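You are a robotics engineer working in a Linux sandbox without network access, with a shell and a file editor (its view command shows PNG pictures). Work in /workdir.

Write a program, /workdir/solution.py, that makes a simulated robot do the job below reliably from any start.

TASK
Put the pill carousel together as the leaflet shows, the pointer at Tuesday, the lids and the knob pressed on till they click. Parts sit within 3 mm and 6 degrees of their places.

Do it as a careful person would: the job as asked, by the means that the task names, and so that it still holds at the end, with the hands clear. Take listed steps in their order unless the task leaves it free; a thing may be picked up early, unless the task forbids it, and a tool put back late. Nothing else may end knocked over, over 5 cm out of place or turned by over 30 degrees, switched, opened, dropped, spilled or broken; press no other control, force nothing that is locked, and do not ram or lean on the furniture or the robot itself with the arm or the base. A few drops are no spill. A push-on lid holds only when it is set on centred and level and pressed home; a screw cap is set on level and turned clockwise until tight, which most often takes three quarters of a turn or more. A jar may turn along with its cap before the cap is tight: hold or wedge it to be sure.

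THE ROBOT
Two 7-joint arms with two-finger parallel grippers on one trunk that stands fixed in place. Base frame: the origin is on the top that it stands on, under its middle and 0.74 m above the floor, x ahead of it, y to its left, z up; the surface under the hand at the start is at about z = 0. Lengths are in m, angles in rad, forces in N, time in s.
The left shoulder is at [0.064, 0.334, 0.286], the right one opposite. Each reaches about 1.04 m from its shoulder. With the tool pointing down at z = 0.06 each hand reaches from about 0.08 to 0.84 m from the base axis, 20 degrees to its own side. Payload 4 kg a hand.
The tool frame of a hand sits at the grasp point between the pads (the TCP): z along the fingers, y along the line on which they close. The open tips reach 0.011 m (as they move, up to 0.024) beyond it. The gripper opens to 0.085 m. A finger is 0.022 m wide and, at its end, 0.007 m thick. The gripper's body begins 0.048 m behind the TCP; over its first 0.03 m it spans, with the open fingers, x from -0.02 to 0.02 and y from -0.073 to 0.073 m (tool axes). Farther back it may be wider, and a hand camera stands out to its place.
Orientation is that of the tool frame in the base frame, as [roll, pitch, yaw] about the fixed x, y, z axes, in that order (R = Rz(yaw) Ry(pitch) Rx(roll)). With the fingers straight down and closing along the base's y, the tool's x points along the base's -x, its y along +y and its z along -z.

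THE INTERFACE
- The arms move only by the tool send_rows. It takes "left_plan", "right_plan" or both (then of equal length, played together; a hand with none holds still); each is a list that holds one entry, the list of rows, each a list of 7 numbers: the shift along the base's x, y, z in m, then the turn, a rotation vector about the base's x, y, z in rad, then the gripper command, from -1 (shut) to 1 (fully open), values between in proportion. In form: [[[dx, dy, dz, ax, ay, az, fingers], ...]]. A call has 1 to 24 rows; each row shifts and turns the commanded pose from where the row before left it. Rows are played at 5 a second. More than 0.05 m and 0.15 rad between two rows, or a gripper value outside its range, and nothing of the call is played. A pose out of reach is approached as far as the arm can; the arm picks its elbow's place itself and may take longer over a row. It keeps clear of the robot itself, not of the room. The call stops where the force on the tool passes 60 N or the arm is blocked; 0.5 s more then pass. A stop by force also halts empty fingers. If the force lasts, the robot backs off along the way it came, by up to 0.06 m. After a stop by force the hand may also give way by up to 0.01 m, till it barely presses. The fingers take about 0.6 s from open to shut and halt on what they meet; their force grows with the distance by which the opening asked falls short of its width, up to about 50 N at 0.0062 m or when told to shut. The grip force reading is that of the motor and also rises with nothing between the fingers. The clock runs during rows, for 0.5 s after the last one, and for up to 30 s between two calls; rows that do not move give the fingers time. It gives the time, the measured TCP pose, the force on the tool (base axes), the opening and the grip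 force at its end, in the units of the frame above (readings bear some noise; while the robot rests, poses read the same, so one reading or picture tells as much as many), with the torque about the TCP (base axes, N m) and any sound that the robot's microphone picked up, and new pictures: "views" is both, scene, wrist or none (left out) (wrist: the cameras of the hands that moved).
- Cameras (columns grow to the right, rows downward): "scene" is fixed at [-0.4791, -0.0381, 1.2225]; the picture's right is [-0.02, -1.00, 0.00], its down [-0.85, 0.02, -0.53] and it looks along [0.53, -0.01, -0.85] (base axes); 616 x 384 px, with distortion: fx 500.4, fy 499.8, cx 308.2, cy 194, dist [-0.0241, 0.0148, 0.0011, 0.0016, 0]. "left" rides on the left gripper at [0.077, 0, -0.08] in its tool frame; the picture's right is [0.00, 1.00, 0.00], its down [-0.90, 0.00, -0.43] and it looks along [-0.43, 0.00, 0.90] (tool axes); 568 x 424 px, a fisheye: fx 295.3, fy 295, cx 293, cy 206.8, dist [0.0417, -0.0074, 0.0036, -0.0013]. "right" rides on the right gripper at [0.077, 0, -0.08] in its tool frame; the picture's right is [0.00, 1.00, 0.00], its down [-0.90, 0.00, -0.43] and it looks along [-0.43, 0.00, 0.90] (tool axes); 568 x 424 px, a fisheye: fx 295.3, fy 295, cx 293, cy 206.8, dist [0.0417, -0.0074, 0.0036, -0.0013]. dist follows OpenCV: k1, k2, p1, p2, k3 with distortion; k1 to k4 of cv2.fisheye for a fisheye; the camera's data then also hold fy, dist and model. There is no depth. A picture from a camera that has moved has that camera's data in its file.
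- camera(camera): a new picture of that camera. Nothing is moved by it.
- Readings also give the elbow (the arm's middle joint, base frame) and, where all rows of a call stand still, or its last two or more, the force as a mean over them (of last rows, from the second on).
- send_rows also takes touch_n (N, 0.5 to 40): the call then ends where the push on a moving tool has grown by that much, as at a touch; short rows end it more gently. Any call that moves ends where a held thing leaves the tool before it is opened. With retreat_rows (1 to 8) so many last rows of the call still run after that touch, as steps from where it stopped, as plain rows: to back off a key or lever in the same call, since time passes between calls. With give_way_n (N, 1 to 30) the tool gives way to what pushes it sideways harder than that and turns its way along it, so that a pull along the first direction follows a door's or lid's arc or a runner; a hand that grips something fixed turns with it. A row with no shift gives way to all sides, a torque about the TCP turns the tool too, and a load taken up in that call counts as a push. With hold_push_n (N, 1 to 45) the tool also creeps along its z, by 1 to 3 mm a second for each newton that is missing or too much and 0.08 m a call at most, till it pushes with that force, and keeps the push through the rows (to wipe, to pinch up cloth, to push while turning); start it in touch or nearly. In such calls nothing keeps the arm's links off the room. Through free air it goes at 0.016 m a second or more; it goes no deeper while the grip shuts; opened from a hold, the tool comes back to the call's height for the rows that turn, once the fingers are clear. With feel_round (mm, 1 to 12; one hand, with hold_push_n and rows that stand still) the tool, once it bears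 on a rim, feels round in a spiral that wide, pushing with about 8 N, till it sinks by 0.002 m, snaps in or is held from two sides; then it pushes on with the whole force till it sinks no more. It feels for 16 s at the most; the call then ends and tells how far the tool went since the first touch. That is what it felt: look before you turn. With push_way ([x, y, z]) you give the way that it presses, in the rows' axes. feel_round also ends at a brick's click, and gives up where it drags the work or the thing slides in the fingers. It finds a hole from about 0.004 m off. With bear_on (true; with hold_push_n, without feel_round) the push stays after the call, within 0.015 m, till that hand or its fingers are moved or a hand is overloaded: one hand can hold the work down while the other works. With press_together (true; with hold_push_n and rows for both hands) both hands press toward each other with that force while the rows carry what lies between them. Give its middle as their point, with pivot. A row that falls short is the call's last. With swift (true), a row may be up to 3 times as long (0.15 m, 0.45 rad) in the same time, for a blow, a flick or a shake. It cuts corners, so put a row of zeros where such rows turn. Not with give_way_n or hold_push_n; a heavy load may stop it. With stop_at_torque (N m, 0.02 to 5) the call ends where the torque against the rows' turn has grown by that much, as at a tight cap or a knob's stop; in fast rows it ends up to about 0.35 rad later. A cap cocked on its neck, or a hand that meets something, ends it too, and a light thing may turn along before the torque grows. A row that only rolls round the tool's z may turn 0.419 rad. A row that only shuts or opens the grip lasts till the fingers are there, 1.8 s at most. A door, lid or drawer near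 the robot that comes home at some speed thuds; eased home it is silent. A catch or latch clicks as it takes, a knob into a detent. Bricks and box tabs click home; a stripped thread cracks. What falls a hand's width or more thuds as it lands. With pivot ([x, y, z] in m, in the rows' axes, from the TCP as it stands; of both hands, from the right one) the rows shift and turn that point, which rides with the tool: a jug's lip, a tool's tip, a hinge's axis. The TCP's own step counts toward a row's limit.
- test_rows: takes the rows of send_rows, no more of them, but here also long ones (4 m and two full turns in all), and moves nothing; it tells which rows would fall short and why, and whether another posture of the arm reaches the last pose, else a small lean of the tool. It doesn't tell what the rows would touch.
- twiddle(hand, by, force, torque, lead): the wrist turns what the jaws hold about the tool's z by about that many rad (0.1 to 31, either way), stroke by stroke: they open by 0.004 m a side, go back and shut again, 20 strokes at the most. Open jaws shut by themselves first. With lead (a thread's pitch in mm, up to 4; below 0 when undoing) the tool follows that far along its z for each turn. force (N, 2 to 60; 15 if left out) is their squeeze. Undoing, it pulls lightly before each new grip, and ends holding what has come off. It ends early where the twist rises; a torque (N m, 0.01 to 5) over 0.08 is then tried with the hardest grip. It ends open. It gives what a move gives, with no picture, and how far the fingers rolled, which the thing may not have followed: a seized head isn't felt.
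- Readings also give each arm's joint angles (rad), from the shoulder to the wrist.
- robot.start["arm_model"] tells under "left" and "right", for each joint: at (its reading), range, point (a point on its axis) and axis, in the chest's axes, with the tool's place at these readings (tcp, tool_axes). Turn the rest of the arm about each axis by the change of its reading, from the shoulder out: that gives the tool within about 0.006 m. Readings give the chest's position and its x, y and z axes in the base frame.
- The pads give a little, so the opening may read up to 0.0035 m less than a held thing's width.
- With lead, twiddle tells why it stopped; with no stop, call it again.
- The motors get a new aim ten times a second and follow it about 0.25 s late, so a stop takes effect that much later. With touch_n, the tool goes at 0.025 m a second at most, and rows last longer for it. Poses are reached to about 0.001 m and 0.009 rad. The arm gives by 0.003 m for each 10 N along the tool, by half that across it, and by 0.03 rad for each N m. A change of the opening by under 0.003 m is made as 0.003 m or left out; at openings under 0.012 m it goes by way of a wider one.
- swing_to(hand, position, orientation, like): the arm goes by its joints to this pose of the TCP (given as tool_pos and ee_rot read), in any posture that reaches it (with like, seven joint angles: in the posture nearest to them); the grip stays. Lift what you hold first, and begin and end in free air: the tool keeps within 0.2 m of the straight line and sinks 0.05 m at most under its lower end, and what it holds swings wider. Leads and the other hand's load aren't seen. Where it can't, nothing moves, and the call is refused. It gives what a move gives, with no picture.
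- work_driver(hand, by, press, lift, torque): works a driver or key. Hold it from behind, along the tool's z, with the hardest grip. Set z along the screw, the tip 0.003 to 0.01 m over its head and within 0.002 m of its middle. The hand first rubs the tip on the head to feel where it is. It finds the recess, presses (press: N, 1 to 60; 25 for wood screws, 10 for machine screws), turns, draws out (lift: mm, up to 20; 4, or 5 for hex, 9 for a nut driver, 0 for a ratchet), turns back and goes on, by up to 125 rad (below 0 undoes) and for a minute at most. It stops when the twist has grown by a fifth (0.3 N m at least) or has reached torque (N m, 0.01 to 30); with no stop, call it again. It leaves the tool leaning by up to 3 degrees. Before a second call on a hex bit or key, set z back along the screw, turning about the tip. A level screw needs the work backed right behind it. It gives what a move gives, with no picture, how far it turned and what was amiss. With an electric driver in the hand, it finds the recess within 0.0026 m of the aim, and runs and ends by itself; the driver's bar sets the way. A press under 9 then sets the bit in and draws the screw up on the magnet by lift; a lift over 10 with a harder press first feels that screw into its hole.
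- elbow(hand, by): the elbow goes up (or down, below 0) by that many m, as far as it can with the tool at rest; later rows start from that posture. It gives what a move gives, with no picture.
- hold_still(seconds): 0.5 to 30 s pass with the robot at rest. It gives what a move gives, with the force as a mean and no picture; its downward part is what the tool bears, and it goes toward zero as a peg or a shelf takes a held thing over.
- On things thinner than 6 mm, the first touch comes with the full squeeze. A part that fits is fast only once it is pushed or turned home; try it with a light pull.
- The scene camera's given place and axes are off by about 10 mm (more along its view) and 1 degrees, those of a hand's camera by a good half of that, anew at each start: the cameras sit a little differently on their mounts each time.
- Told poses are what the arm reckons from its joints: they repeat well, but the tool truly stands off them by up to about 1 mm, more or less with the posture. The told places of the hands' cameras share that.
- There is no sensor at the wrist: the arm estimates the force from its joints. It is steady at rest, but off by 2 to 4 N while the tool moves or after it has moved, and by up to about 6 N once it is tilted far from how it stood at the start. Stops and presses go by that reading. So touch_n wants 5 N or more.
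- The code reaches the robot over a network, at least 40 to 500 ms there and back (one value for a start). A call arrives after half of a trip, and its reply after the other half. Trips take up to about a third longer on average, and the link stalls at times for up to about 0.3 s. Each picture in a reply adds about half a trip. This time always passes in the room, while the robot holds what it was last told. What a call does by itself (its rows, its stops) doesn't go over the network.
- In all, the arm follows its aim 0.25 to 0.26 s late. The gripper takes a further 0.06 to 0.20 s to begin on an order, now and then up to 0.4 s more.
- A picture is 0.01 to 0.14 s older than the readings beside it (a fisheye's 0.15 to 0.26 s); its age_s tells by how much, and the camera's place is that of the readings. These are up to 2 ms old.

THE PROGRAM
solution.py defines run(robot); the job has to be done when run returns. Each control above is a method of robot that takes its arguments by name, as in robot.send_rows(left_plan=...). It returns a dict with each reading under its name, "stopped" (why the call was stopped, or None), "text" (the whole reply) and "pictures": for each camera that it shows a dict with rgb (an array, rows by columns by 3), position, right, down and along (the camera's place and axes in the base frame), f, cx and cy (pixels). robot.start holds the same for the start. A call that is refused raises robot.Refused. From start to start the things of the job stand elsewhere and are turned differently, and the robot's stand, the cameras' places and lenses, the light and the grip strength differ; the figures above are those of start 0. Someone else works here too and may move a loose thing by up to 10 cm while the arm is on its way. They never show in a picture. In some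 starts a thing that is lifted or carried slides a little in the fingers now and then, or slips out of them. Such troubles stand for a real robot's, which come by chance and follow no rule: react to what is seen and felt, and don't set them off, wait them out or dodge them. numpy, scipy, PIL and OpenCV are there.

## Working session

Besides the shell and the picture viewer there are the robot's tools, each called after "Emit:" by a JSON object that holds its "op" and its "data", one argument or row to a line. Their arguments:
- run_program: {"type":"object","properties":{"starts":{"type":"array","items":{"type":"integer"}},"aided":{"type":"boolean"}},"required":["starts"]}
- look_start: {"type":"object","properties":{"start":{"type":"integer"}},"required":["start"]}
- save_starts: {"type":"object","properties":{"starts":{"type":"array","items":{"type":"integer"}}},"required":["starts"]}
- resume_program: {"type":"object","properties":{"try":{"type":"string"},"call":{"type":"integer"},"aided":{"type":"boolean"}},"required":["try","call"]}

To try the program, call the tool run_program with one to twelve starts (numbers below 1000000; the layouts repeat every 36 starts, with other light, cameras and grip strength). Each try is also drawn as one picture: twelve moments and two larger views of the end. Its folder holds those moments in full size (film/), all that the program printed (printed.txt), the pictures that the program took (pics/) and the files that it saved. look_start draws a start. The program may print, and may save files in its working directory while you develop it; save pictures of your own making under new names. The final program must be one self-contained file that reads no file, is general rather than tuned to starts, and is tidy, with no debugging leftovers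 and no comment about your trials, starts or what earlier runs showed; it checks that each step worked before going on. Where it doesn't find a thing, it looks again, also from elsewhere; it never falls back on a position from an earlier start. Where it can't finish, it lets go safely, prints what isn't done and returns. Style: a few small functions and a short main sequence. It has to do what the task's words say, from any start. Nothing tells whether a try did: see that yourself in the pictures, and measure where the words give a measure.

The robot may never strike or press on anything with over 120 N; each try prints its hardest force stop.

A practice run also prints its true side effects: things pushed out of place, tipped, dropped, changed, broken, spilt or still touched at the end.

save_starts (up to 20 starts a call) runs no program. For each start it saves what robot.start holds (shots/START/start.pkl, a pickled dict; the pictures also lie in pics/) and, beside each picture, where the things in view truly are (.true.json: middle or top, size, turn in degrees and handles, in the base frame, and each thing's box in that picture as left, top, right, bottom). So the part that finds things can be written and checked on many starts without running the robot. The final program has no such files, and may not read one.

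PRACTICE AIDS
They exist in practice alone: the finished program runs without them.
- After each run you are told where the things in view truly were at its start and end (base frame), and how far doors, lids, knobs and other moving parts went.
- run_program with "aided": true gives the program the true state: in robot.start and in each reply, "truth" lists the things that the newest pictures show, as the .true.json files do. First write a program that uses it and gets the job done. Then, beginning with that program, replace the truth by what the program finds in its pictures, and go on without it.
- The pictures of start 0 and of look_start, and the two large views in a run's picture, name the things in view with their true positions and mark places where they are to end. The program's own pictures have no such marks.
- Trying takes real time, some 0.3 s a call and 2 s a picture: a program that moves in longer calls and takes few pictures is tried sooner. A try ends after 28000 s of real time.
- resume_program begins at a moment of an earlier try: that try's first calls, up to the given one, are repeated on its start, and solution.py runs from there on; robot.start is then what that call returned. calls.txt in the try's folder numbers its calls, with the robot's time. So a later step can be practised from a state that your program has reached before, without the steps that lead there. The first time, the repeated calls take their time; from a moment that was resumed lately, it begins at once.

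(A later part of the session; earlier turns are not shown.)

```bash
cd /workdir && cat src/p4.py
```

```text
# ------------------------------------------------------------------ moving
# A pose is (x, y, z, yaw, tilt): yaw is the side that the camera is on, and tilt swings the fingers toward it.

WRIST, CAMERA = 0.31, np.array([0.077, 0.0, -0.08])
ROW_SHIFT, ROW_TURN = 0.044, 0.13
MAST_BEARING = 1.95


class Trouble(Exception):
    """A step did not work out."""


def tool_axes(poses):
    return spin(poses[..., 3], -poses[..., 4]) * (1, -1, -1)


def poses_at(point, in_tool, yaws, tilts):
    """The poses, for all these yaws and tilts, that bring a point given in the tool frame to this point."""
    yaws, tilts = (a.ravel() for a in np.meshgrid(yaws, tilts))
    poses = np.c_[np.zeros((len(yaws), 3)), yaws, tilts]
    poses[:, :3] = point - tool_axes(poses) @ in_tool
    return poses


def shifted(pose, shift):
    return np.concatenate([pose[..., :3] + shift, pose[..., 3:]], -1)


def backed(pose, distance):
    return shifted(pose, -distance * tool_axes(pose)[..., 2])


def line(*stops):
    """A path of straight stretches through these poses."""
    return np.vstack([stops[0], *(np.linspace(a, [*b[:3], a[3] + wrap(b[3] - a[3]), b[4]], 12)
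                                  for a, b in zip(stops, stops[1:]))])


def paced(path, shift=ROW_SHIFT, most=999):
    """Poses along a path, about as far apart as a row may go."""
    path = np.c_[path[:, :3], np.unwrap(path[:, 3]), path[:, 4]]
    steps = np.diff(path, axis=0)
    cost = np.maximum(np.linalg.norm(steps[:, :3], axis=1) / shift, np.linalg.norm(steps[:, 3:], axis=1) / ROW_TURN)
    cost = np.r_[0, np.cumsum(cost + 1e-6)]
    marks = np.linspace(0, cost[-1], min(int(np.ceil(cost[-1])), most) + 1)[1:]
    return np.stack([np.interp(marks, cost, column) for column in path.T], 1)


def split(row):
    """A row in as many equal pieces as the limits on a row call for."""
    count = int(max(np.linalg.norm(row[:3]) / 0.049, np.linalg.norm(row[3:6]) / 0.148)) + 1
    return [[step / count for step in row[:6]] + row[6:]] * count


def hand_spheres(opening):
    """The fingers, gripper, camera and wrist as spheres (x, y, z, radius) in the tool frame."""
    tip, pad = tip_reach(opening), opening / 2
    finger = [(x, pad + 0.004, tip - 0.004, 0.004) for x in (-0.007, 0, 0.007)]
    finger += [(x, pad + 0.006, tip - z, 0.006) for x in (-0.005, 0.005) for z in (0.012, 0.022)]
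    finger += [(0, pad + 0.011, tip - 0.035, 0.011), (0, pad + 0.016, tip - 0.055, 0.019), (0, 0.045, -0.07, 0.028)]
    body = [(0, 0, -0.075, 0.028), (0, 0, -0.12, 0.045), (0.08, 0, -0.095, 0.03), (0.045, 0, -0.12, 0.03),
            (0, 0, -0.18, 0.062), (0, 0, -0.25, 0.048), (0, 0, -WRIST, 0.055)]
    return np.array(finger + [(x, -y, z, r) for x, y, z, r in finger] + body)


class Hand:
    """One arm with its gripper and camera. All hands share the newest reply of the robot."""

    def __init__(self, name, robot, replies, world):
        self.name, self.robot, self.replies, self.world = name, robot, replies, world
        self.side, self.shoulder = (1 if name == "left" else -1), SHOULDERS[name]
        self.opening, self.load, self.parked, self.raised, self.clicked = 0.085, None, False, False, False
        self.mount, self.tint, self.other = np.zeros(6), None, None

    def reading(self, what):
        return np.array(self.replies[-1][f"{self.name}_{what}"])

    def frame(self):
        return self.reading("tool_pos"), Rotation.from_euler("xyz", self.reading("ee_rot")).as_matrix()

    def pose(self):
        tcp, axes = self.frame()
        yaw = np.arctan2(axes[0, 1], -axes[1, 1])
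        return np.array([*tcp, yaw, np.arctan2(axes[:, 2] @ heading(yaw), -axes[2, 2])])

    def view(self):
        view = View(self.replies[-1]["pictures"][self.name], self.tint, self.mount)
        view.hide_gripper(*self.frame(), self.reading("width"))
        self.tint = view.tint
        return view

    def look(self):
        self.send(still=2, views="wrist")
        return self.view()

    def polar(self, poses):
        """Bearing and distance of the wrist from the shoulder, height, yaw against that bearing, and tilt."""
        x, y, _ = np.moveaxis(backed(poses, WRIST)[..., :3] - self.shoulder, -1, 0)
        bearing = np.arctan2(y, x)
        return np.stack([bearing, np.hypot(x, y), poses[..., 2], wrap(poses[..., 3] - bearing), poses[..., 4]], -1)

    def unpolar(self, polar):
        bearing, distance, height, twist, tilt = np.moveaxis(polar, -1, 0)
        yaw = bearing + twist
        at = self.shoulder + distance[..., None] * heading(bearing) + WRIST * np.sin(tilt)[..., None] * heading(yaw)
        return np.stack([at[..., 0], at[..., 1], height, yaw, tilt], -1)

    def reaches(self, poses):
        stretch = np.linalg.norm(backed(poses, WRIST)[..., :3] - self.shoulder, axis=-1)
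        bearing, distance, _, twist, _ = np.moveaxis(self.polar(poses), -1, 0)
        return (stretch > 0.262) & (stretch < 0.69) & (distance > 0.19) & (abs(twist) < 2.8) & (abs(bearing) < 2.85)

    def elbows(self, poses):
        """Roughly where the elbow is in these poses."""
        bearing, distance, height, twist, tilt = self.polar(poses).T
        ahead = 0.77 * distance - 0.57 * (height + WRIST * np.cos(tilt)) + 0.12
        aside = -0.35 * np.sin(tilt) * np.sin(twist)
        return self.shoulder + ahead[:, None] * heading(bearing) + aside[:, None] * heading(bearing + np.pi / 2) + 0.35 * UP

    def spheres(self, opening=None, loaded=True):
        spheres = hand_spheres(self.opening if opening is None else opening)
        if loaded and self.load is not None:
            spheres = np.vstack([spheres, np.insert(self.load.corners()[::4], 3, 0, axis=1)])
        return spheres

    def gap(self, poses, opening=None, but=(), loaded=True):
        """Room round the hand, its load and the elbow in each of these poses."""
        spheres = self.spheres(opening, loaded)
        centres = poses[:, None, :3] + spheres[:, :3] @ tool_axes(poses).transpose(0, 2, 1)
        bulky = spheres[:, 3] > 0.018
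        over_table = (centres[:, bulky, 2] - spheres[bulky, 3]).min(1)
        from_walls = self.world.room_gap(self.elbows(poses)) - 0.11
        return np.min([self.world.gap(centres, spheres[:, 3], but), over_table, from_walls], 0)

    def body(self, poses):
        """The hand and the lower forearm in these poses, as the centres and radii of spheres."""
        spheres = hand_spheres(self.opening)
        centres = poses[:, None, :3] + spheres[:, :3] @ tool_axes(poses).transpose(0, 2, 1)
        forearm = np.linspace(centres[:, -1], self.elbows(poses), 5, axis=1)[:, 1:4]
        return np.concatenate([centres, forearm], 1), np.r_[spheres[:, 3], 0.05, 0.045, 0.04]

    def apart(self, poses, others):
        """Room between this arm in each of these poses and the other arm in any of those."""
        (mine, radii), (its, its_radii) = self.body(poses), self.other.body(np.atleast_2d(others))
        return (np.linalg.norm(mine[:, :, None, None] - its, axis=-1) - radii[:, None, None] - its_radii).min((1, 2, 3))

    def route(self, goal, height, bulge):
        """A path that rises to a height, swings round the shoulder with a bulge to one side, and comes down."""
        start = self.pose()
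        tops = np.array([start, goal])
        tops[:, 2] = np.maximum(tops[:, 2], height)
        first, last = self.polar(tops)
        last_joint = -self.side * self.reading("joint angles")[6]
        first[3] = last_joint + wrap(first[3] - last_joint)
        stops = [first, last]
        if (self.side * first[0] < -MAST_BEARING) != (self.side * last[0] < -MAST_BEARING):  # pass it drawn in
            twist = np.copysign(2.3, first[3] + last[3])
            stops[1:1] = [np.array([bearing, 0.22, z, twist, 0]) for bearing, _, z, _, _ in stops]
        swing = self.unpolar(np.vstack([np.linspace(a, b, 60 // (len(stops) - 1)) for a, b in zip(stops, stops[1:])]))
        aside = bulge * np.sin(np.linspace(0, np.pi, 60))[:, None] * heading(bearing_of(goal - start) + np.pi / 2)
        swing = shifted(swing, aside)
        return np.vstack([line(start, tops[0]), swing, line(tops[1], goal)]), not bulge or self.reaches(swing).all()

    def routes(self, goal):
        """The best clear paths to a pose: low ones, and with a load those that skirt the carousel."""
        def cost(path):
            steps = np.linalg.norm(np.diff(path[:, :3], axis=0), axis=1)
            return steps.sum() + 4 * path[:, 2].max() + (4 * steps[self.world.over_base(path[1:])].sum() if self.load else 0)

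        def clear(path):
            apart = self.apart(path, self.other.pose())
            return self.gap(path).min() > needed and apart.min() > min(0.025, apart[0] - 0.003)

        ends = np.array([self.pose(), goal])
        needed = min(0.012, self.gap(ends).min() - 0.003)
        heights = np.unique(np.maximum((0, 0.11, 0.135, 0.17, 0.23, 0.34), ends[:, 2].min()))
        ways = itertools.product(heights, (0, 0.07, -0.07, 0.14, -0.14) if self.load else (0,))
        paths = sorted((path for path, fine in (self.route(goal, *way) for way in ways) if fine), key=cost)
        return itertools.islice(filter(clear, paths), 4)

    def rows(self, poses):
        tcp, axes = self.frame()
        frames = np.concatenate([axes[None], tool_axes(poses)])
        turns = Rotation.from_matrix(frames[1:] @ frames[:-1].transpose(0, 2, 1)).as_rotvec()
        shifts = np.diff(np.vstack([tcp, poses[:, :3]]), axis=0)
        return [[*row, self.finger_order()] for row in np.c_[shifts, turns].tolist()]

    def finger_order(self):
        return float(np.clip(2 * self.opening / 0.085 - 1, -1, 1))

    def can_follow(self, path):
        reply = self.robot.test_rows(**{f"{self.name}_plan": [self.rows(paced(path, most=24))]})
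        log("test", reply["text"][:200])
        return "fall short" not in reply["text"]

    def send(self, rows=(), still=0, **options):
        rows = [piece for row in rows for piece in split(row)] + [[0.0] * 6 + [self.finger_order()]] * still
        views = options.pop("views", "none")
        while rows:
            plan, rows = rows[:24], rows[24:]
            reply = self.robot.send_rows(**{f"{self.name}_plan": [plan]}, views="none" if rows else views, **options)
            self.replies[:] = [reply]
            self.clicked |= bool(re.search("heard:.*(snap|click)", reply["text"]))
            if reply["stopped"]:
                break
        return self.replies[-1]

    def follow(self, path, shift=ROW_SHIFT, **options):
        """Moves along a path that should be free: gently with a load, and in pieces too short to bring the elbow to a wall."""
        poses, self.parked = paced(path, min(shift, 0.025) if self.load else shift), False
        while len(poses):
            room, wrists = self.world.room_gap(self.reading("elbow")), backed(np.vstack([self.pose(), poses]), WRIST)[:, :3]
            travel = np.cumsum(np.linalg.norm(np.diff(wrists, axis=0) * (1, 1, 0.6), axis=1))
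            count = max(np.searchsorted(1.4 * travel, room - 0.075), 1)
            piece, poses, self.raised = poses[:count], poses[count:], False
            reply = self.send(self.rows(piece), **options)
            if reply["stopped"] or np.linalg.norm(self.reading("tool_pos") - piece[-1, :3]) > 0.02:
                log("off", 1000 * (self.reading("tool_pos") - piece[-1, :3]))
                raise Trouble(f"the {self.name} hand did not get there: {reply['stopped'] or 'out of reach'}")
            if len(poses) and self.world.room_gap(self.reading("elbow")) < 0.2:
                self.raise_elbow()
                if self.world.room_gap(self.reading("elbow")) < min(0.11, room - 0.005):
                    raise Trouble(f"the {self.name} elbow comes too near a wall")

    def move(self, *poses, **options):
        self.follow(line(self.pose(), *poses), **options)

    def line_up(self, pose):
        """Comes down to a pose in steps that trim away what the joints' friction leaves."""
        for step, height in enumerate((0.009, 0.005, 0.003, 0.001, 0.0)):
            self.move(shifted(pose, height * UP), still=1)
            if step and np.linalg.norm(self.reading("tool_pos")[:2] - pose[:2]) < 0.0004:
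                break
        log("lined up", step, 1000 * (self.reading("tool_pos") - pose[:3]))

    def lower(self, height):
        """Goes straight down until the tool touches; tells how far over the given height that was."""
        way = self.reading("tool_pos")[2] - height + 0.005
        count = int(way / 0.003) + 1
        self.send([[0.0, 0.0, float(-way / count), 0.0, 0.0, 0.0, self.finger_order()]] * count, touch_n=7)
        return self.reading("tool_pos")[2] - height

    def push(self, force, **options):
        self.send(still=4, hold_push_n=force, push_way=[0.0, 0.0, -1.0], **options)
        return self.reading("tool_pos")[2]

    def raise_elbow(self):
        """Brings an elbow that has swung out sideways back over the line from shoulder to wrist."""
        aside = (self.reading("elbow") - self.shoulder) @ heading(self.polar(self.pose())[0] + np.pi / 2)
        if abs(aside) > 0.06 and not self.raised:
            self.replies[:] = [self.robot.elbow(hand=self.name, by=0.2)]
            log("elbow", aside, (self.reading("elbow") - self.shoulder) @ heading(self.polar(self.pose())[0] + np.pi / 2), self.world.room_gap(self.reading("elbow")))
        self.raised = True

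    def straighten(self):
        """Raises the elbow. An arm whose shoulder or wrist has wound up is swung back to its plain posture, high in the air."""
        self.raise_elbow()
        joints, (bearing, _, height, twist, _) = self.reading("joint angles"), self.polar(self.pose())
        if abs(joints[0] + self.side * bearing) > 2 or abs(joints[4]) > 1.8:
            self.send(self.rows(paced(line(self.pose(), shifted(self.pose(), max(0.36 - height, 0) * UP)))))
            twist, self.parked = float(np.clip(twist, -2, 2)), False
            free = self.unpolar(np.array([-0.3 * self.side, 0.28, 0.36, twist, 0]))
            with contextlib.suppress(self.robot.Refused):
                self.replies[:] = [self.robot.swing_to(
                    hand=self.name, position=free[:3].tolist(), like=[0.3, 0.0, 0.0, 1.8, 0.0, 1.3, -self.side * twist],
                    orientation=Rotation.from_matrix(tool_axes(free)).as_euler("xyz").tolist())]
            log("swing", joints, self.reading("joint angles"), self.reading("elbow"))

    def set_fingers(self, opening):
        self.opening = opening
        self.send(still=3)

    def grip(self, width, doubt):
        """Closes the fingers step by step; tells whether they hold something of about this width."""
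        for squeeze in np.arange(0.004, doubt + 0.005, 0.004):
            self.set_fingers(max(width - squeeze, 0))
            if self.holds():
                return abs(self.reading("width") - width) < doubt
        return False

    def let_go(self, back):
        self.set_fingers(max(self.opening, self.reading("width") - 0.003) + 0.012)
        self.load = None
        self.move(backed(self.pose(), back), shift=0.03)

    def holds(self):
        return self.reading("gripper_force") > 5 and 0.0005 < self.reading("width") - self.opening < 0.009
```

```bash
cd /workdir && head -c 29000 src/p5.py
```

```text
# ------------------------------------------------------------------ the job

FIRST_LOOKS = {"left": [(0.42, 0.36), (0.18, 0.2)], "right": [(0.42, -0.3), (0.16, -0.17)]}
MORE_LOOKS = [(0.3, 0.03), (0.2, 0.5), (0.5, 0.5), (0.02, 0.17), (0.42, 0.03), (0.2, -0.5), (0.45, -0.5), (0.62, -0.3),
              (0.02, -0.17), (-0.1, -0.05), (-0.1, 0.05), (0.6, 0.33), (0.0, 0.48), (0.0, -0.48)]
ALL_LOOKS = MORE_LOOKS + FIRST_LOOKS["left"] + FIRST_LOOKS["right"]
PARKING = [(0.7, 0.3), (0.3, 0.28), (0.7, 0.22), (-0.2, 0.28), (0.2, 0.21), (1.6, 0.25), (-0.6, 0.28)]  # bearing, distance
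STEPS = ([("column", "grey")] + [(kind, day) for kind in ("pot", "lid") for day in LEAFLET_ORDER]
         + [("pointer", "black"), ("knob", "white")])
TILTS, PUT_DOWN_TILTS = (0, 0.3, -0.3, 0.55, -0.55, 0.8, 1.05, 1.3), (-0.55, 1.05)
HOVER = 0.07
NEAR_FIELD_DEPTH = 0.001  # a held part looks this much higher than it is against the base

Option = namedtuple("Option", "cost hand pose then width", defaults=[0])  # then: the poses that are to follow


class Load:
    """A part in the fingers, with its foot and axes in the tool frame; exact if it was taken upright."""

    def __init__(self, thing, tcp, axes):
        self.part = self.kind, self.colour = thing.part
        self.exact, self.foot, self.axes = thing.upright, (thing.place - tcp) @ axes, axes.T @ thing.axes
        across = self.corners()[:, 1]
        self.foot[1] = 0 if self.exact else self.foot[1] - (across.min() + across.max()) / 2
        self.tilt = upright_tilt(self.axes[:, 2])

    def corners(self):
        return self.foot + corners_of(shape_of(*self.part, "fallen")) @ self.axes.T

    def nose(self):
        """Where it points, from the hand's yaw, when it is held upright."""
        return bearing_of(tool_axes(np.array([0, 0, 0, 0, self.tilt])) @ self.axes[:, 0])

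    def thing(self, tcp, axes):
        return Thing(tcp + axes @ self.foot, axes @ self.axes, self.part)

    def measure(self, view, tcp, axes):
        """Refines how it sits in the fingers; tells whether that is still about as it was taken."""
        thing, shape = self.thing(tcp, axes), shape_of(*self.part, "held")
        x, share = fit(lambda x: [(view, shape, spin(x[2]) @ thing.axes, thing.place + x * (1, 1, 0))], np.zeros(3),
                       np.array([0.002, 0.002, 0.1 if self.kind == "pointer" else 1e-6]), reaches=(12, 6, 3, 2.5))
        sight = view.eye - thing.place - KINDS[self.kind].height * UP
        shift = (x + NEAR_FIELD_DEPTH * sight / sight[2]) * (1, 1, 0)
        log("load", 1000 * self.foot, 1000 * shift @ spin(bearing_of(sight)), x[2], share, true_load(self, tcp, axes))
        self.exact = share > 0.3 and np.linalg.norm(shift) < 0.0025 + 0.001 * np.hypot(*sight[:2]) / sight[2]
        if self.exact:
            self.foot, self.axes = self.foot + 0.8 * shift @ axes, self.axes @ spin(x[2])
        return self.exact


def upright_tilt(up):
    """The hand's tilt at which a held part is upright, from the part's z axis in the tool frame."""
    return np.arctan2(up[..., 0], -up[..., 2])


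def lean_left(thing, poses):
    """How far from upright a part that is taken in these poses can be put down again."""
    up = thing.axes[:, 2] @ tool_axes(poses)
    beyond = upright_tilt(up) - np.clip(upright_tilt(up), *PUT_DOWN_TILTS)
    return np.arccos(np.clip(np.cos(beyond) * np.hypot(up[:, 0], up[:, 2]), -1, 1))


def grasps(thing, grip, tilt):
    """Poses in which the pads pinch a part, higher up if the tips need that to stay over its foot."""
    height = max(grip.point[2], thing.solid[3] + 0.002 + 0.011 * abs(np.sin(tilt)) + 0.008 * np.cos(tilt))
    return poses_at(np.array([*grip.point[:2], height]), (tip_reach(grip.width) - 0.008) * UP, grip.yaws, tilt)


def carry_heights(kind):
    return [height for height in (0.058, 0.074, 0.096) if height > KINDS[kind].mouth + 0.013]


def opening_for(thing, width):
    return width + (0.01 if thing.solid[3] > 0.008 else 0.016)


class Job:
    def __init__(self, robot):
        self.robot, self.replies, self.world = robot, [robot.start], World()
        self.hands = [Hand(name, robot, self.replies, self.world) for name in SHOULDERS]
        self.hands[0].other, self.hands[1].other = self.hands[::-1]
        self.views = [hand.view() for hand in self.hands] + [View(robot.start["pictures"]["scene"])]
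        self.world.leaflet, self.world.table = find_room(self.views)
        self.failures, self.dice, self.last_place = 0, np.random.default_rng(0), None

    # ---- getting about

    def park(self, hand, others):
        """Takes a hand up and out of the way of the other, which is to come to these poses; tells whether it could."""
        hand.straighten()
        twist = np.clip(hand.polar(hand.pose())[3], -1.6, 1.6)
        spots = hand.unpolar(np.array([(hand.side * bearing, distance, 0.31, turn, 0) for bearing, distance in PARKING
                                       for turn in (twist, np.copysign(2.4, twist), 0)]))
        spots = spots[hand.gap(spots) > 0.015]
        room = np.minimum(hand.apart(spots, others), 0.06)
        for i in np.argsort(-room, kind="stable"):
            if hand.parked and room[i] < hand.apart(hand.pose()[None], others)[0] + 0.015:
                break
            for path in hand.routes(spots[i]):
                if hand.can_follow(path):
                    hand.follow(path)
                    hand.parked = True
                    return True
        return hand.parked

    def go(self, options):
        """Moves to the cheapest of these options that the arm can reach, and returns it."""
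        barred = []
        for option in itertools.islice((o for o in sorted(options, key=lambda o: o.cost) if o.hand not in barred), 40):
            hand, ahead = option.hand, line(option.pose, *option.then)
            if not self.park(hand.other, np.vstack([ahead[::4], shifted(option.pose, 0.1 * UP)])):
                barred.append(hand)
                continue
            hand.straighten()
            for path in hand.routes(option.pose):
                if hand.can_follow(np.vstack([path, ahead])):
                    log("go", hand.name, option.cost, option.pose, path[:, 2].max())
                    hand.follow(path)
                    return option
        raise Trouble("there is no way to it")

    def effort(self, hand, poses):
        """A cost for the way to these poses and for awkward postures there; varied after failures."""
        now, there = hand.polar(hand.pose()), hand.polar(poses)
        stretch = np.linalg.norm(backed(poses, WRIST)[:, :3] - hand.shoulder, axis=1)
        awkward = 0.5 * ramp(abs(there[:, 3]), 2.2, 2.8) + 0.4 * ramp(stretch, 0.3, 0.262) + 0.6 * ramp(stretch, 0.55, 0.69)
        awkward += 1.5 * (np.sin(there[:, 3]) * np.sin(there[:, 4])) ** 2
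        awkward += 2 * ramp(self.world.room_gap(hand.elbows(poses)), 0.2, 0.11)
        variety = np.clip(self.failures - 1, 0, 2) * self.dice.random(len(poses))
        return 0.1 * abs(there - now)[:, [0, 3]].sum(1) + 0.2 * hand.parked + awkward + variety

    def options(self, hand, poses, costs, room):
        """Options for those of the poses that a hand reaches with this much room."""
        fine = hand.reaches(poses) & (hand.gap(poses) > room)
        return [Option(cost, hand, pose, []) for cost, pose in zip(costs[fine], poses[fine])]

    # ---- looking

    def picture_of(self, spot, hands=None, distance=0.38, side=UP, unlike=()):
        """Takes a picture of what lies round a spot: from about this side, or from another than some earlier views."""
        spot, options = np.array([*spot[:2], 0.01]), []
        if self.world.room_gap(spot) < -0.04:
            raise Trouble("that spot is out of sight")
        poses = poses_at(spot, CAMERA + distance * np.array([-0.2, 0, 0.98]), YAWS, (0.2, 0, 0.45, -0.25, -0.5, 0.8))
        eyes = poses[:, :3] + tool_axes(poses) @ CAMERA
        cost = 2.0 * (self.world.gap(np.linspace(spot, eyes, 20, axis=1)[:, 4:]) < 0.005)
        apart = [np.linalg.norm(unit(eyes - spot) - unit(view.eye - spot), axis=1) for view in unlike]
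        cost += -5 * np.min(apart, 0) if unlike else 2 * np.linalg.norm(unit(eyes - spot) - side, axis=1)
        for hand in hands or self.hands:
            options += self.options(hand, poses, cost + self.effort(hand, poses), 0.02)
        return self.go(options).hand.look()

    def look_at(self, spot, hands=None):
        view = self.picture_of(spot, hands)
        if self.world.base is None or self.world.over_base(np.array(spot)):
            self.world.note_base(view)
        self.world.note_parts(view)
        self.views.append(view)

    def search(self, found, spots, hands=None):
        for spot in spots:
            if found():
                break
            with contextlib.suppress(Trouble):
                self.look_at(spot, hands)
        return found()

    def calibrate(self, hand):
        """Finds how a camera sits on its mount, from pictures of the base with the hand turned several ways."""
        views, world = [], self.world
        way = 1 if hand.polar(hand.pose())[3] < 0 else -1
        for twist, aim in 2 * [(-2.2, (0.04, 0.04, 0.19)), (-0.75, (0.0, -0.035, 0.125)),
                               (0.75, (0.03, 0.035, 0.125)), (2.2, (0.01, -0.04, 0.19))]:
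            poses = np.vstack([poses_at(np.array([*world.base[:2], up]), aim, YAWS, 0.0) for up in (0, 0.05, 0.11)])
            self.go(self.options(hand, poses, 2 * abs(hand.polar(poses)[:, 3] - way * twist) + 8 * poses[:, 2], 0.015))
            views.append(hand.look())
            guess = world.guess_base(views[-1])
            if guess is not None and np.linalg.norm(guess[:2] - world.base[:2]) > 0.025:
                world.base, views = guess, views[-1:]
            if len(views) == 4:
                break
        shape = base_shape()
        x, share = fit(lambda x: [(copy.copy(v).remount(x[:6]), shape, spin(x[8]), x[6:] * (1, 1, 0)) for v in views],
                       [*hand.mount, *world.base], np.array([0.005] * 3 + [0.008] * 3 + [0.01, 0.01, 0.1]),
                       world.carousel_solids(), (24, 12, 6, 3, 2.5))
        log("calibrate", hand.name, x, share, tr("base", "carousel"))
        if share > 0.7:
            hand.mount, world.base = x[:6], x[6:]
        return share > 0.7

    def survey(self):
        """Finds the base, calibrates both cameras on it and notes where the parts are."""
        world = self.world
        for hand in self.hands:
            if not self.search(lambda: world.base is not None, ALL_LOOKS, [hand]):
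                raise Trouble("the base is nowhere to be seen")
            for self.failures in range(5):
                with contextlib.suppress(Trouble):
                    if self.calibrate(hand):
                        break
                    self.look_at(world.base[:2], [hand])
            else:
                raise Trouble("the base cannot be measured")
            world.loose = [] if hand is self.hands[0] else world.loose
            self.search(lambda: False, FIRST_LOOKS[hand.name], [hand])
        self.search(lambda: all(map(world.find, STEPS)), MORE_LOOKS)
        world.leaflet, world.table = find_room(self.views)

    def locate(self, part, spot):
        """Looks for a part round a spot from four sides, and again if it lies far from there: the match and the thing."""
        for _ in range(2):
            views = []
            for _ in range(4):
                with contextlib.suppress(Trouble):
                    views.append(self.picture_of(spot, distance=0.24, unlike=views))
            if len(views) < 2:
                return 0, None
            if self.world.over_base(spot):
                self.world.note_base(views[0])
            dump("locate", self, part, spot, len(views))
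            match, thing = self.world.find_fallen(part, views, spot)
            if match < 0.3 or np.linalg.norm(thing.place[:2] - spot[:2]) < 0.06:
                break
            spot = thing.place
        return match, thing

    def seek(self, part):
        """Finds a part that may lie any way up, from where it was last known; the poorer the match, the longer it looks."""
        near = self.last_place[:2]
        best = self.locate(part, near)
        for count, spot in enumerate([near, *sorted(ALL_LOOKS, key=lambda spot: np.linalg.norm(spot - near))]):
            if best[0] > max(0.55 - 0.04 * count, 0.3):
                return self.world.add(best[1])
            with contextlib.suppress(Trouble):
                for place in self.world.strays(part, self.picture_of(spot)):
                    if best[0] < 0.55:
                        match, thing = self.locate(part, place)
                        agreed = min(match, best[0]) > 0.3 and thing.lies_like(best[1])
                        best = max(best, (match + 0.15 * agreed, thing), key=lambda found: found[0])
        self.failures += 4
        raise Trouble("it is nowhere to be seen")

    # ---- taking

    def seat_options(self, hand, part, tilt, yaws=YAWS):
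        """Ways for a hand that holds a part at this tilt to a pose from which the camera sees both it and its seat."""
        kind, seated, options = KINDS[part[0]], self.world.seated(part), []
        poses = grasps(seated, seated.grips()[0]._replace(yaws=yaws), tilt)
        opening, but = 2 * kind.radius + 0.008, [thing for thing in self.world.loose if thing.part == part]
        gap = hand.gap(poses, opening, but, loaded=False)
        fine = hand.reaches(poses) & (gap > 0.001) & (abs(tilt) < 0.6)
        costs = self.effort(hand, poses) + 2 * ramp(gap, 0.014, 0.002)
        for height, back in itertools.product(carry_heights(part[0]), (0.035, -0.01) if fine.any() else ()):
            above = shifted(poses, (height - kind.seat) * UP)
            looks = shifted(above, -back * heading(poses[:, 3]))
            room = np.min([hand.gap(at, opening, but) for at in (looks, (looks + above) / 2, above)], 0)
            good = fine & hand.reaches(looks) & (room > 0.008)
            options += [Option(costs[i] + 10 * height + (back < 0), hand, looks[i], [above[i], poses[i]])
                        for i in np.flatnonzero(good)]
        return options

    def grasp_options(self, thing, hands, tilts):
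        """Ways to take a part: best with room to spare, and so that it can go straight to its seat or be stood up."""
        options, turn = [], self.world.base[2] - bearing_of(thing.axes[:, 0])
        room = 0.002 - 0.002 * thing.fallen * np.clip(self.failures - 2, 0, 3)
        grips = thing.grips()
        for grip, hand, tilt in itertools.product(grips, hands, tilts):
            poses, opening = grasps(thing, grip, tilt), opening_for(thing, grip.width)
            gap = np.min([hand.gap(backed(poses, d), opening, [thing]) for d in (0, 0.02, 0.045, HOVER)], 0)
            cost = self.effort(hand, poses) + 3 * ramp(gap, 0.012, 0.0) + 2 * abs(tilt)
            if not thing.upright:
                cost += 8 * lean_left(thing, poses) + 60 * np.linalg.norm(grip.point - grips[0].point)
            else:
                at_seat = grip.yaws[:, None] + turn if thing.kind == "pointer" else [YAWS]
                cost += [0 if self.seat_options(hand, thing.part, tilt, yaws) else 3 for yaws in at_seat]
            fine = hand.reaches(poses) & (gap > room)
            options += [Option(c, hand, backed(pose, HOVER), [pose], grip.width) for c, pose in zip(cost[fine], poses[fine])]
        return options

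    def approach(self, thing):
        """Brings a hand over a part and measures the part from there; returns the option for the grasp."""
        def distance(option):
            moved = thing.place - self.last_place
            return np.linalg.norm(option.pose[:3] - hover[:3] - moved) + 0.05 * abs(wrap(option.pose[3] - hover[3]))

        world, self.last_place = self.world, thing.place
        _, hand, hover, _, width = self.go(self.grasp_options(thing, self.hands, TILTS))
        hand.opening = opening_for(thing, width)
        view = hand.look()
        world.note_parts(view)
        if thing is not world.find(thing.part) or not thing.measure(view, world.solids([thing])):
            world.forget(thing.part)
            if not (thing.fallen or self.failures):
                self.look_at(self.last_place, [hand])
            raise Trouble("it is not where it was")
        if thing.upside_down(view):
            world.forget(thing.part)
            raise Trouble("it seems to lie upside down")
        option = min(self.grasp_options(thing, [hand], [hover[4]]), key=distance, default=None)
        if option is None or max(distance(option), np.linalg.norm(thing.place - self.last_place)) > 0.02:
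            raise Trouble("it has to be taken another way")
        return option

    def take(self, thing):
        """Picks a part up and returns the hand that holds it."""
        _, hand, _, (pose,), width = self.approach(thing)
        hand.opening = opening_for(thing, width)
        hand.move(backed(pose, 0.045), shift=0.018)
        feeling = {"touch_n": 10} if thing.fallen else {}
        hand.send(hand.rows(paced(line(hand.pose(), pose), 0.018)), still=1, **feeling)
        self.world.forget(thing.part)
        held = hand.grip(width, 0.004 if thing.upright else 0.024)
        log("width", hand.reading("width"), hand.opening, hand.reading("gripper_force"), 1000 * (hand.reading("tool_pos") - pose[:3]))
        if not held:
            hand.let_go(HOVER)
            raise Trouble("the fingers missed it")
        hand.load, hand.clicked = Load(thing, *hand.frame()), False
        self.lift(hand)
        return hand

    def lift(self, hand):
        """Lifts the held part clear of all round it: straight up if there is room, else back along the fingers."""
        pose = hand.pose()
        height = carry_heights(hand.load.kind)[-1 if self.world.over_base(pose) else 0]
        top = shifted(pose, max(height - hand.load.thing(*hand.frame()).solid[3], 0.002) * UP)
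        gaps, clear = hand.gap(line(pose, top), loaded=False), shifted(pose, 0.012 * UP)
        hand.move(*([top] if gaps.min() > min(gaps[0], 0.004) - 0.002 else [clear, backed(clear, HOVER)]))

    def set_aside(self, hand):
        """Puts the held part down, as upright as can be, on a free spot from which it can be taken to its seat."""
        world, load, options = self.world, hand.load, []
        tilt = load.tilt if load.exact else np.clip(load.tilt, *PUT_DOWN_TILTS)
        spheres = hand.spheres()
        height = max(1.25 * spheres[:, 3] - spheres[:, :3] @ tool_axes(np.array([0, 0, 0, 0, tilt]))[2])
        fitters = [other for other in self.hands if self.seat_options(other, load.part, 0.0)]
        for x, y in itertools.product(np.arange(0.12, 0.5, 0.03), np.arange(-0.36, 0.37, 0.03)):
            spot = np.array([x, y, 0])
            room, upright = world.gap(spot[None] + 0.01 * UP), poses_at(spot + 0.01 * UP, 0 * UP, YAWS, 0.0)
            if room > 0.045 and any(other.reaches(upright).sum() > 8 for other in fitters or self.hands):
                poses = poses_at(spot, load.foot, YAWS[::2], tilt)
                poses[:, 2] = height
                cost = self.effort(hand, poses) + 2 * ramp(room, 0.09, 0.04) + np.linalg.norm(spot - hand.pose()[:3])
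                fine = hand.reaches(poses) & (hand.gap(poses, hand.opening + 0.012) > 0.002)
                options += [Option(c, hand, shifted(pose, 0.058 * UP), [pose])
                            for c, pose in zip(cost[fine], poses[fine])]
        hand.move(shifted(self.go(options).then[0], 0.016 * UP))
        hand.lower(height)
        thing, held = load.thing(*hand.frame()), hand.holds()
        self.last_place = thing.place
        if load.exact and held:
            world.loose.append(Thing(thing.place * (1, 1, 0), spin(bearing_of(thing.axes[:, 0])), load.part))
        hand.let_go(HOVER)

    def free_hands(self):
        """Gets the hands empty and clear."""
        for hand in self.hands:
            if hand.load is not None and hand.holds():
                self.lift(hand)
                self.set_aside(hand)
            elif hand.load is not None:
                self.last_place = hand.pose()[:3]
                hand.let_go(HOVER)

    # ---- fitting

    def load_options(self, hand):
        load = hand.load
        return self.seat_options(hand, load.part, load.tilt, [self.world.base[2] - load.nose()] if load.kind == "pointer" else YAWS)

    def aim(self, hand):
        """Carries the held part next to its seat and returns the pose in which it is home."""
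        world, load = self.world, hand.load
        for _ in range(4):
            yaw = self.go(self.load_options(hand)).pose[3]
            view, expected = hand.look(), world.base
            if not (hand.holds() and load.measure(view, *hand.frame())):
                raise Trouble("it has slipped in the fingers")
            if not world.note_base(view, [load.thing(*hand.frame()).solid]):
                self.look_at(world.base[:2], [hand])
            elif np.linalg.norm(world.base[:2] - expected[:2]) < 0.01:
                yaw = world.base[2] - load.nose() if load.kind == "pointer" else yaw
                return poses_at(world.seat_of(*load.part), load.foot, yaw, load.tilt)[0]
        raise Trouble("the base cannot be measured")

    def set_in(self, hand):
        """Lowers the held part into its seat, feeling round if it bears on the rim; tells whether it went in."""
        kind, home = KINDS[hand.load.kind], self.aim(hand)
        hand.move(shifted(home, (hand.pose()[2] - home[2]) * UP))
        hand.line_up(shifted(home, (kind.mouth - kind.seat + 0.004) * UP))
        left = hand.lower(home[2])
        log("touch", 1000 * (hand.reading("tool_pos") - home[:3]), hand.reading("ft_force"))
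        if left > 0.0045 and hand.holds():
            left = hand.push(12, feel_round=3) - home[2]
            log("feel", 1000 * (hand.reading("tool_pos") - home[:3]), hand.reading("ft_force"), extra(self.replies[-1]))
        if not hand.holds():
            raise Trouble("it slipped from the fingers")
        if abs(left) > 0.0045:
            self.lift(hand)
        return abs(left) <= 0.0045

    def fit_in(self, hand):
        """Sets the held part in and lets go. What has no click to tell that it is home is checked in a picture."""
        world, part = self.world, hand.load.part
        if not (self.set_in(hand) or self.set_in(hand)):
            raise Trouble("it does not go in")
        thing, self.last_place = world.seated(part), world.seat_of(*part)
        hand.let_go(0.025 if part[0] in CLICKING else HOVER)
        if part[0] not in CLICKING:
            view = hand.look()
            world.note_base(view, [thing.solid])
            thing = world.seated(part)
            if not (thing.measure(view, world.solids()) and world.is_home(thing)):
                raise Trouble("it does not sit right")
        world.loose.append(thing)

    def press(self, thing):
        """Presses on a lid or the knob with the shut finger tips until it clicks; tells whether it has."""
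        if any(hand.clicked for hand in self.hands):
            return True
        poses = poses_at(thing.place + (KINDS[thing.kind].height + 0.014) * UP, tip_reach(0) * UP, YAWS, (0.0, 0.3))
        _, hand, pose, *_ = self.go([option for hand in self.hands for option in
                                    self.options(hand, poses, self.effort(hand, poses) + 5 * poses[:, 4], 0.004)])
        hand.set_fingers(0.0)
        left = hand.lower(pose[2] - 0.014)
        log("top", 1000 * left)
        level = -0.003 < left < 0.0045
        for force in (24, 35, 45):
            if level and not hand.clicked:
                z = hand.push(force)
                log("press", force, 1000 * (z - pose[2] + 0.014), hand.reading("ft_force"), hand.clicked)
        if level and not hand.clicked:
            hand.send(hand.rows(shifted(hand.pose(), -0.003 * UP)[None]), still=2)
            log("press", 55, hand.reading("ft_force"), hand.clicked)
        hand.send(hand.rows(pose[None]), still=1)
        hand.move(shifted(pose, 0.025 * UP))
        if not level:
            self.world.forget(thing.part)
            raise Trouble("it is not level in its seat")
        return hand.clicked

    def do(self, part):
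        """Does whatever a part needs next, until it is in place."""
        world = self.world
        self.failures, self.last_place = 0, world.seat_of(*part)
        for hand in self.hands:
            hand.clicked = False
        for _ in range(24):
            try:
                self.free_hands()
                thing = world.find(part) or self.seek(part)
                if world.is_home(thing) and (part[0] not in CLICKING or self.press(thing)):
                    world.forget(part)
                    world.fitted.append(part)
                    return
                hand = self.take(thing)
                if hand.load.exact and self.load_options(hand):
                    self.fit_in(hand)
                elif hand.load.exact:
                    raise Trouble("it has to be put down and taken anew")
            except (Trouble, self.robot.Refused) as trouble:
                print(f"{part[1]} {part[0]}: {trouble}")
                self.failures += 1
                if self.failures > 13:
                    break
                if self.failures % 6 == 0:
                    world.forget(part)
        raise Trouble(f"the {part[1]} {part[0]} could not be fitted")

    def turn_pointer(self, turn):
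        """Pinches the pointer's head and swings it round the axle, from this turn to Tuesday."""
        axle, options = self.world.seat_of("pointer", "black") + 0.011 * UP, []
        yaws = self.world.base[2] + np.linspace(turn, 0, 8)
        for hand, way in itertools.product(self.hands, (1, -1)):
            arc = poses_at(axle, np.array([-0.033 * way, 0, tip_reach(0.024) - 0.008]), yaws + (way < 0) * np.pi, 0.0)
            if hand.reaches(arc).all():
                options.append(Option(self.effort(hand, arc).max(), hand, backed(arc[0], HOVER), list(arc)))
        _, hand, _, arc, _ = self.go(options)
        hand.set_fingers(0.036)
        hand.line_up(arc[0])
        hand.move(arc[0], still=1)
        if hand.grip(0.024, 0.008):
            hand.move(*arc, shift=0.005, still=1)
        log("turned", hand.reading("width"), 1000 * (hand.pose() - arc[-1]), hand.reading("ft_force"))
        hand.let_go(HOVER)

    def set_pointer(self):
        """Looks at the pointer from Tuesday's side, and turns it until it points there."""
        world = self.world
        for self.failures, aside in enumerate((0, 0, 1, -1, 0, 1.5, -1.5, 0)):
            with contextlib.suppress(Trouble, self.robot.Refused):
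                view = self.picture_of(world.base[:2], distance=0.3, side=unit(UP + 0.4 * heading(world.base[2] + aside)))
                turn = world.pointer_turn(view) if world.note_base(view) else None
                if turn is not None and abs(turn) < 0.045:
                    return
                if turn is not None:
                    self.turn_pointer(turn)
        raise Trouble("the pointer could not be set to Tuesday")

    def finish(self):
        """Puts down what is still held and takes both hands away."""
        with contextlib.suppress(Trouble, self.robot.Refused):
            self.free_hands()
        for hand in self.hands:
            with contextlib.suppress(Trouble, self.robot.Refused):
                if hand.load is not None:
                    hand.lower(0.0)
                    hand.let_go(HOVER)
                self.park(hand, hand.other.pose())


def run(robot):
    job = Job(robot)
    try:
        job.survey()
        for part in STEPS:
            log("=====", *part)
            job.do(part)
            if part[0] in ("pointer", "knob"):
                job.set_pointer()
    except (Trouble, robot.Refused) as trouble:
        left = [f"{colour} {kind}" for kind, colour in STEPS if (kind, colour) not in job.world.fitted]
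        print(f"Stopped: {trouble}. Not fitted: {', '.join(left) or 'nothing'}.")
    job.finish()
```

```bash
cd /workdir && tail -c +29001 src/p5.py; cat src/dev.py src/exp.py build.sh
```

```text
# ---- development hooks
import pickle, time
np.set_printoptions(precision=4, suppress=True, linewidth=200)
_S = {"n": 0, "clock": 0, "truth": None}
def log(*a):
    if a[0] == "test" and "every row" in a[1]: return
    print(f"[{_S['n']} {_S['clock']:.0f}s]", *[round(float(x), 4) if isinstance(x, (float, np.floating)) else x for x in a])
_print = print
_LOG = []
def print(*a):
    if not _LOG: _LOG.append(open("log.txt", "w"))
    _print(*a, file=_LOG[0], flush=True)
def extra(reply):
    return [l for l in reply["text"].split("\n") if not l.startswith(("left_", "right_", "clock", "chest", "left joints", "right joints", "stopped"))]
def tr(kind, colour):
    t = (_S["truth"] or {}).get(f"{colour} {kind}")
    return t and (t["centre"], t["foot_top_z"], t["yaw"], t["tilt"])
def true_load(load, tcp, axes):
    t = tr(*load.part)
    return t and (1000 * (np.r_[t[0][:2], t[1][0]] - tcp) @ axes).round(1).tolist() + [t[3]]
class Spy:
    def __init__(s, r): s.r = r; s.start = r.start; s.Refused = r.Refused
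    def __getattr__(s, name):
        def call(**k):
            reply = getattr(s.r, name)(**k); _S["n"] += 1
            if name != "test_rows":
                _S["clock"] = reply.get("clock", 0)
                job = _S.get("job")
                for k in SHOULDERS if job else ():
                    g = job.world.room_gap(np.array(reply[k + "_elbow"]))
                    if g < _S.get("least", 0.15) - 0.005: _S["least"] = g; log("near wall", k, g)
                if reply.get("truth"): _S["truth"] = {t["name"].replace("pill ", ""): t for t in reply["truth"]}
                if "heard" in reply["text"] or reply["stopped"] and "as much as" not in reply["stopped"]: log("!!", reply["stopped"], extra(reply))
            return reply
        return call
_view = Hand.view
def _spy_view(self):
    v = _view(self)
    job = _S.get("job"); w = job.world if job else None
    rec = dict(hand=self.name, reply=self.replies[-1], mount=self.mount, tint=self.tint,
               load=None if self.load is None else dict(vars(self.load)), base=None if w is None else w.base,
               leaflet=None if w is None else w.leaflet, table=None if w is None else w.table, fitted=[] if w is None else list(w.fitted),
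               loose=[] if w is None else [(t.place, t.axes, t.part, t.votes[t.part]) for t in w.loose])
    _S.setdefault("files", []).append(f"view{_S['n']:04d}{self.name[0]}.pkl")
    pickle.dump(rec, open(_S["files"][-1], "wb"))
    return v
Hand.view = _spy_view
def dump(what, job, part, spot, n):
    w = job.world
    pickle.dump(dict(part=part, spot=np.array(spot), views=_S["files"][-n:], base=w.base, leaflet=w.leaflet, table=w.table, fitted=list(w.fitted),
                     loose=[(t.place, t.axes, t.part, t.votes[t.part]) for t in w.loose]), open(f"{what}{_S['n']:04d}.pkl", "wb"))
_survey = Job.survey
def _spy_survey(self):
    _S["job"] = self
    _survey(self)
    log("things", [(t.colour, t.kind, t.place[:2].round(3).tolist(), round(t.votes[t.part], 1)) for t in self.world.loose if self.world.find(t.part) is not t or t.votes[t.part] < 0.5],
        "missing", [s for s in STEPS if not self.world.find(s)])
Job.survey = _spy_survey
_run = run
def run(robot):
    t = time.time(); c = time.process_time()
    try: _run(Spy(robot))
    except Exception:
        import traceback; print(traceback.format_exc()); _print(traceback.format_exc()[-400:])
    finally: _print("real", round(time.time() - t), "cpu", round(time.process_time() - c))


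# ---- injected slips
_X = {"left": None, "rng": None, "count": {}}
_take = Job.take
def _exp_take(self, thing):
    _X["rng"] = rng = _X["rng"] or np.random.default_rng(int(1e4 * self.robot.start["left_tool_pos"][0]) + EXP_SEED)
    p = EXP_P[thing.kind] * (_X["count"].get(thing.part, 0) < 1)
    _X["left"] = int(rng.integers(1, 34)) if rng.random() < p else None
    return _take(self, thing)
Job.take = _exp_take
_send = Hand.send
def _exp_send(self, rows=(), still=0, **options):
    rows = list(rows)
    if self.load is None or _X["left"] is None or not rows or "touch_n" in options:
        return _send(self, rows, still, **options)
    if len(rows) < _X["left"]:
        _X["left"] -= len(rows)
        return _send(self, rows, still, **options)
    k, _X["left"] = _X["left"] - 1, None
    _X["count"][self.load.part] = 1
    wide = self.finger_order() + 2 * 0.011 / 0.085
    _send(self, [r if i < k else r[:6] + [wide] for i, r in enumerate(rows[:k + 3])] + [[0.0] * 6 + [wide]])
    reply = _send(self, still=3)
    log("DROP", self.load.part, self.pose(), np.linalg.norm(self.pose()[:2] - self.world.base[:2]))
    self.replies[:] = [dict(reply, stopped="the held thing left the tool")]
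    return self.replies[-1]
Hand.send = _exp_send
EXP_SEED, EXP_P = 1, dict(column=0.8, pot=0.2, lid=0.25, pointer=0.9, knob=0.95)
cd /workdir; cat src/p[1-9].py > solution.py; for f in "$@"; do cat src/$f.py >> solution.py; done; python3 -m py_compile solution.py; wc -l solution.py
```

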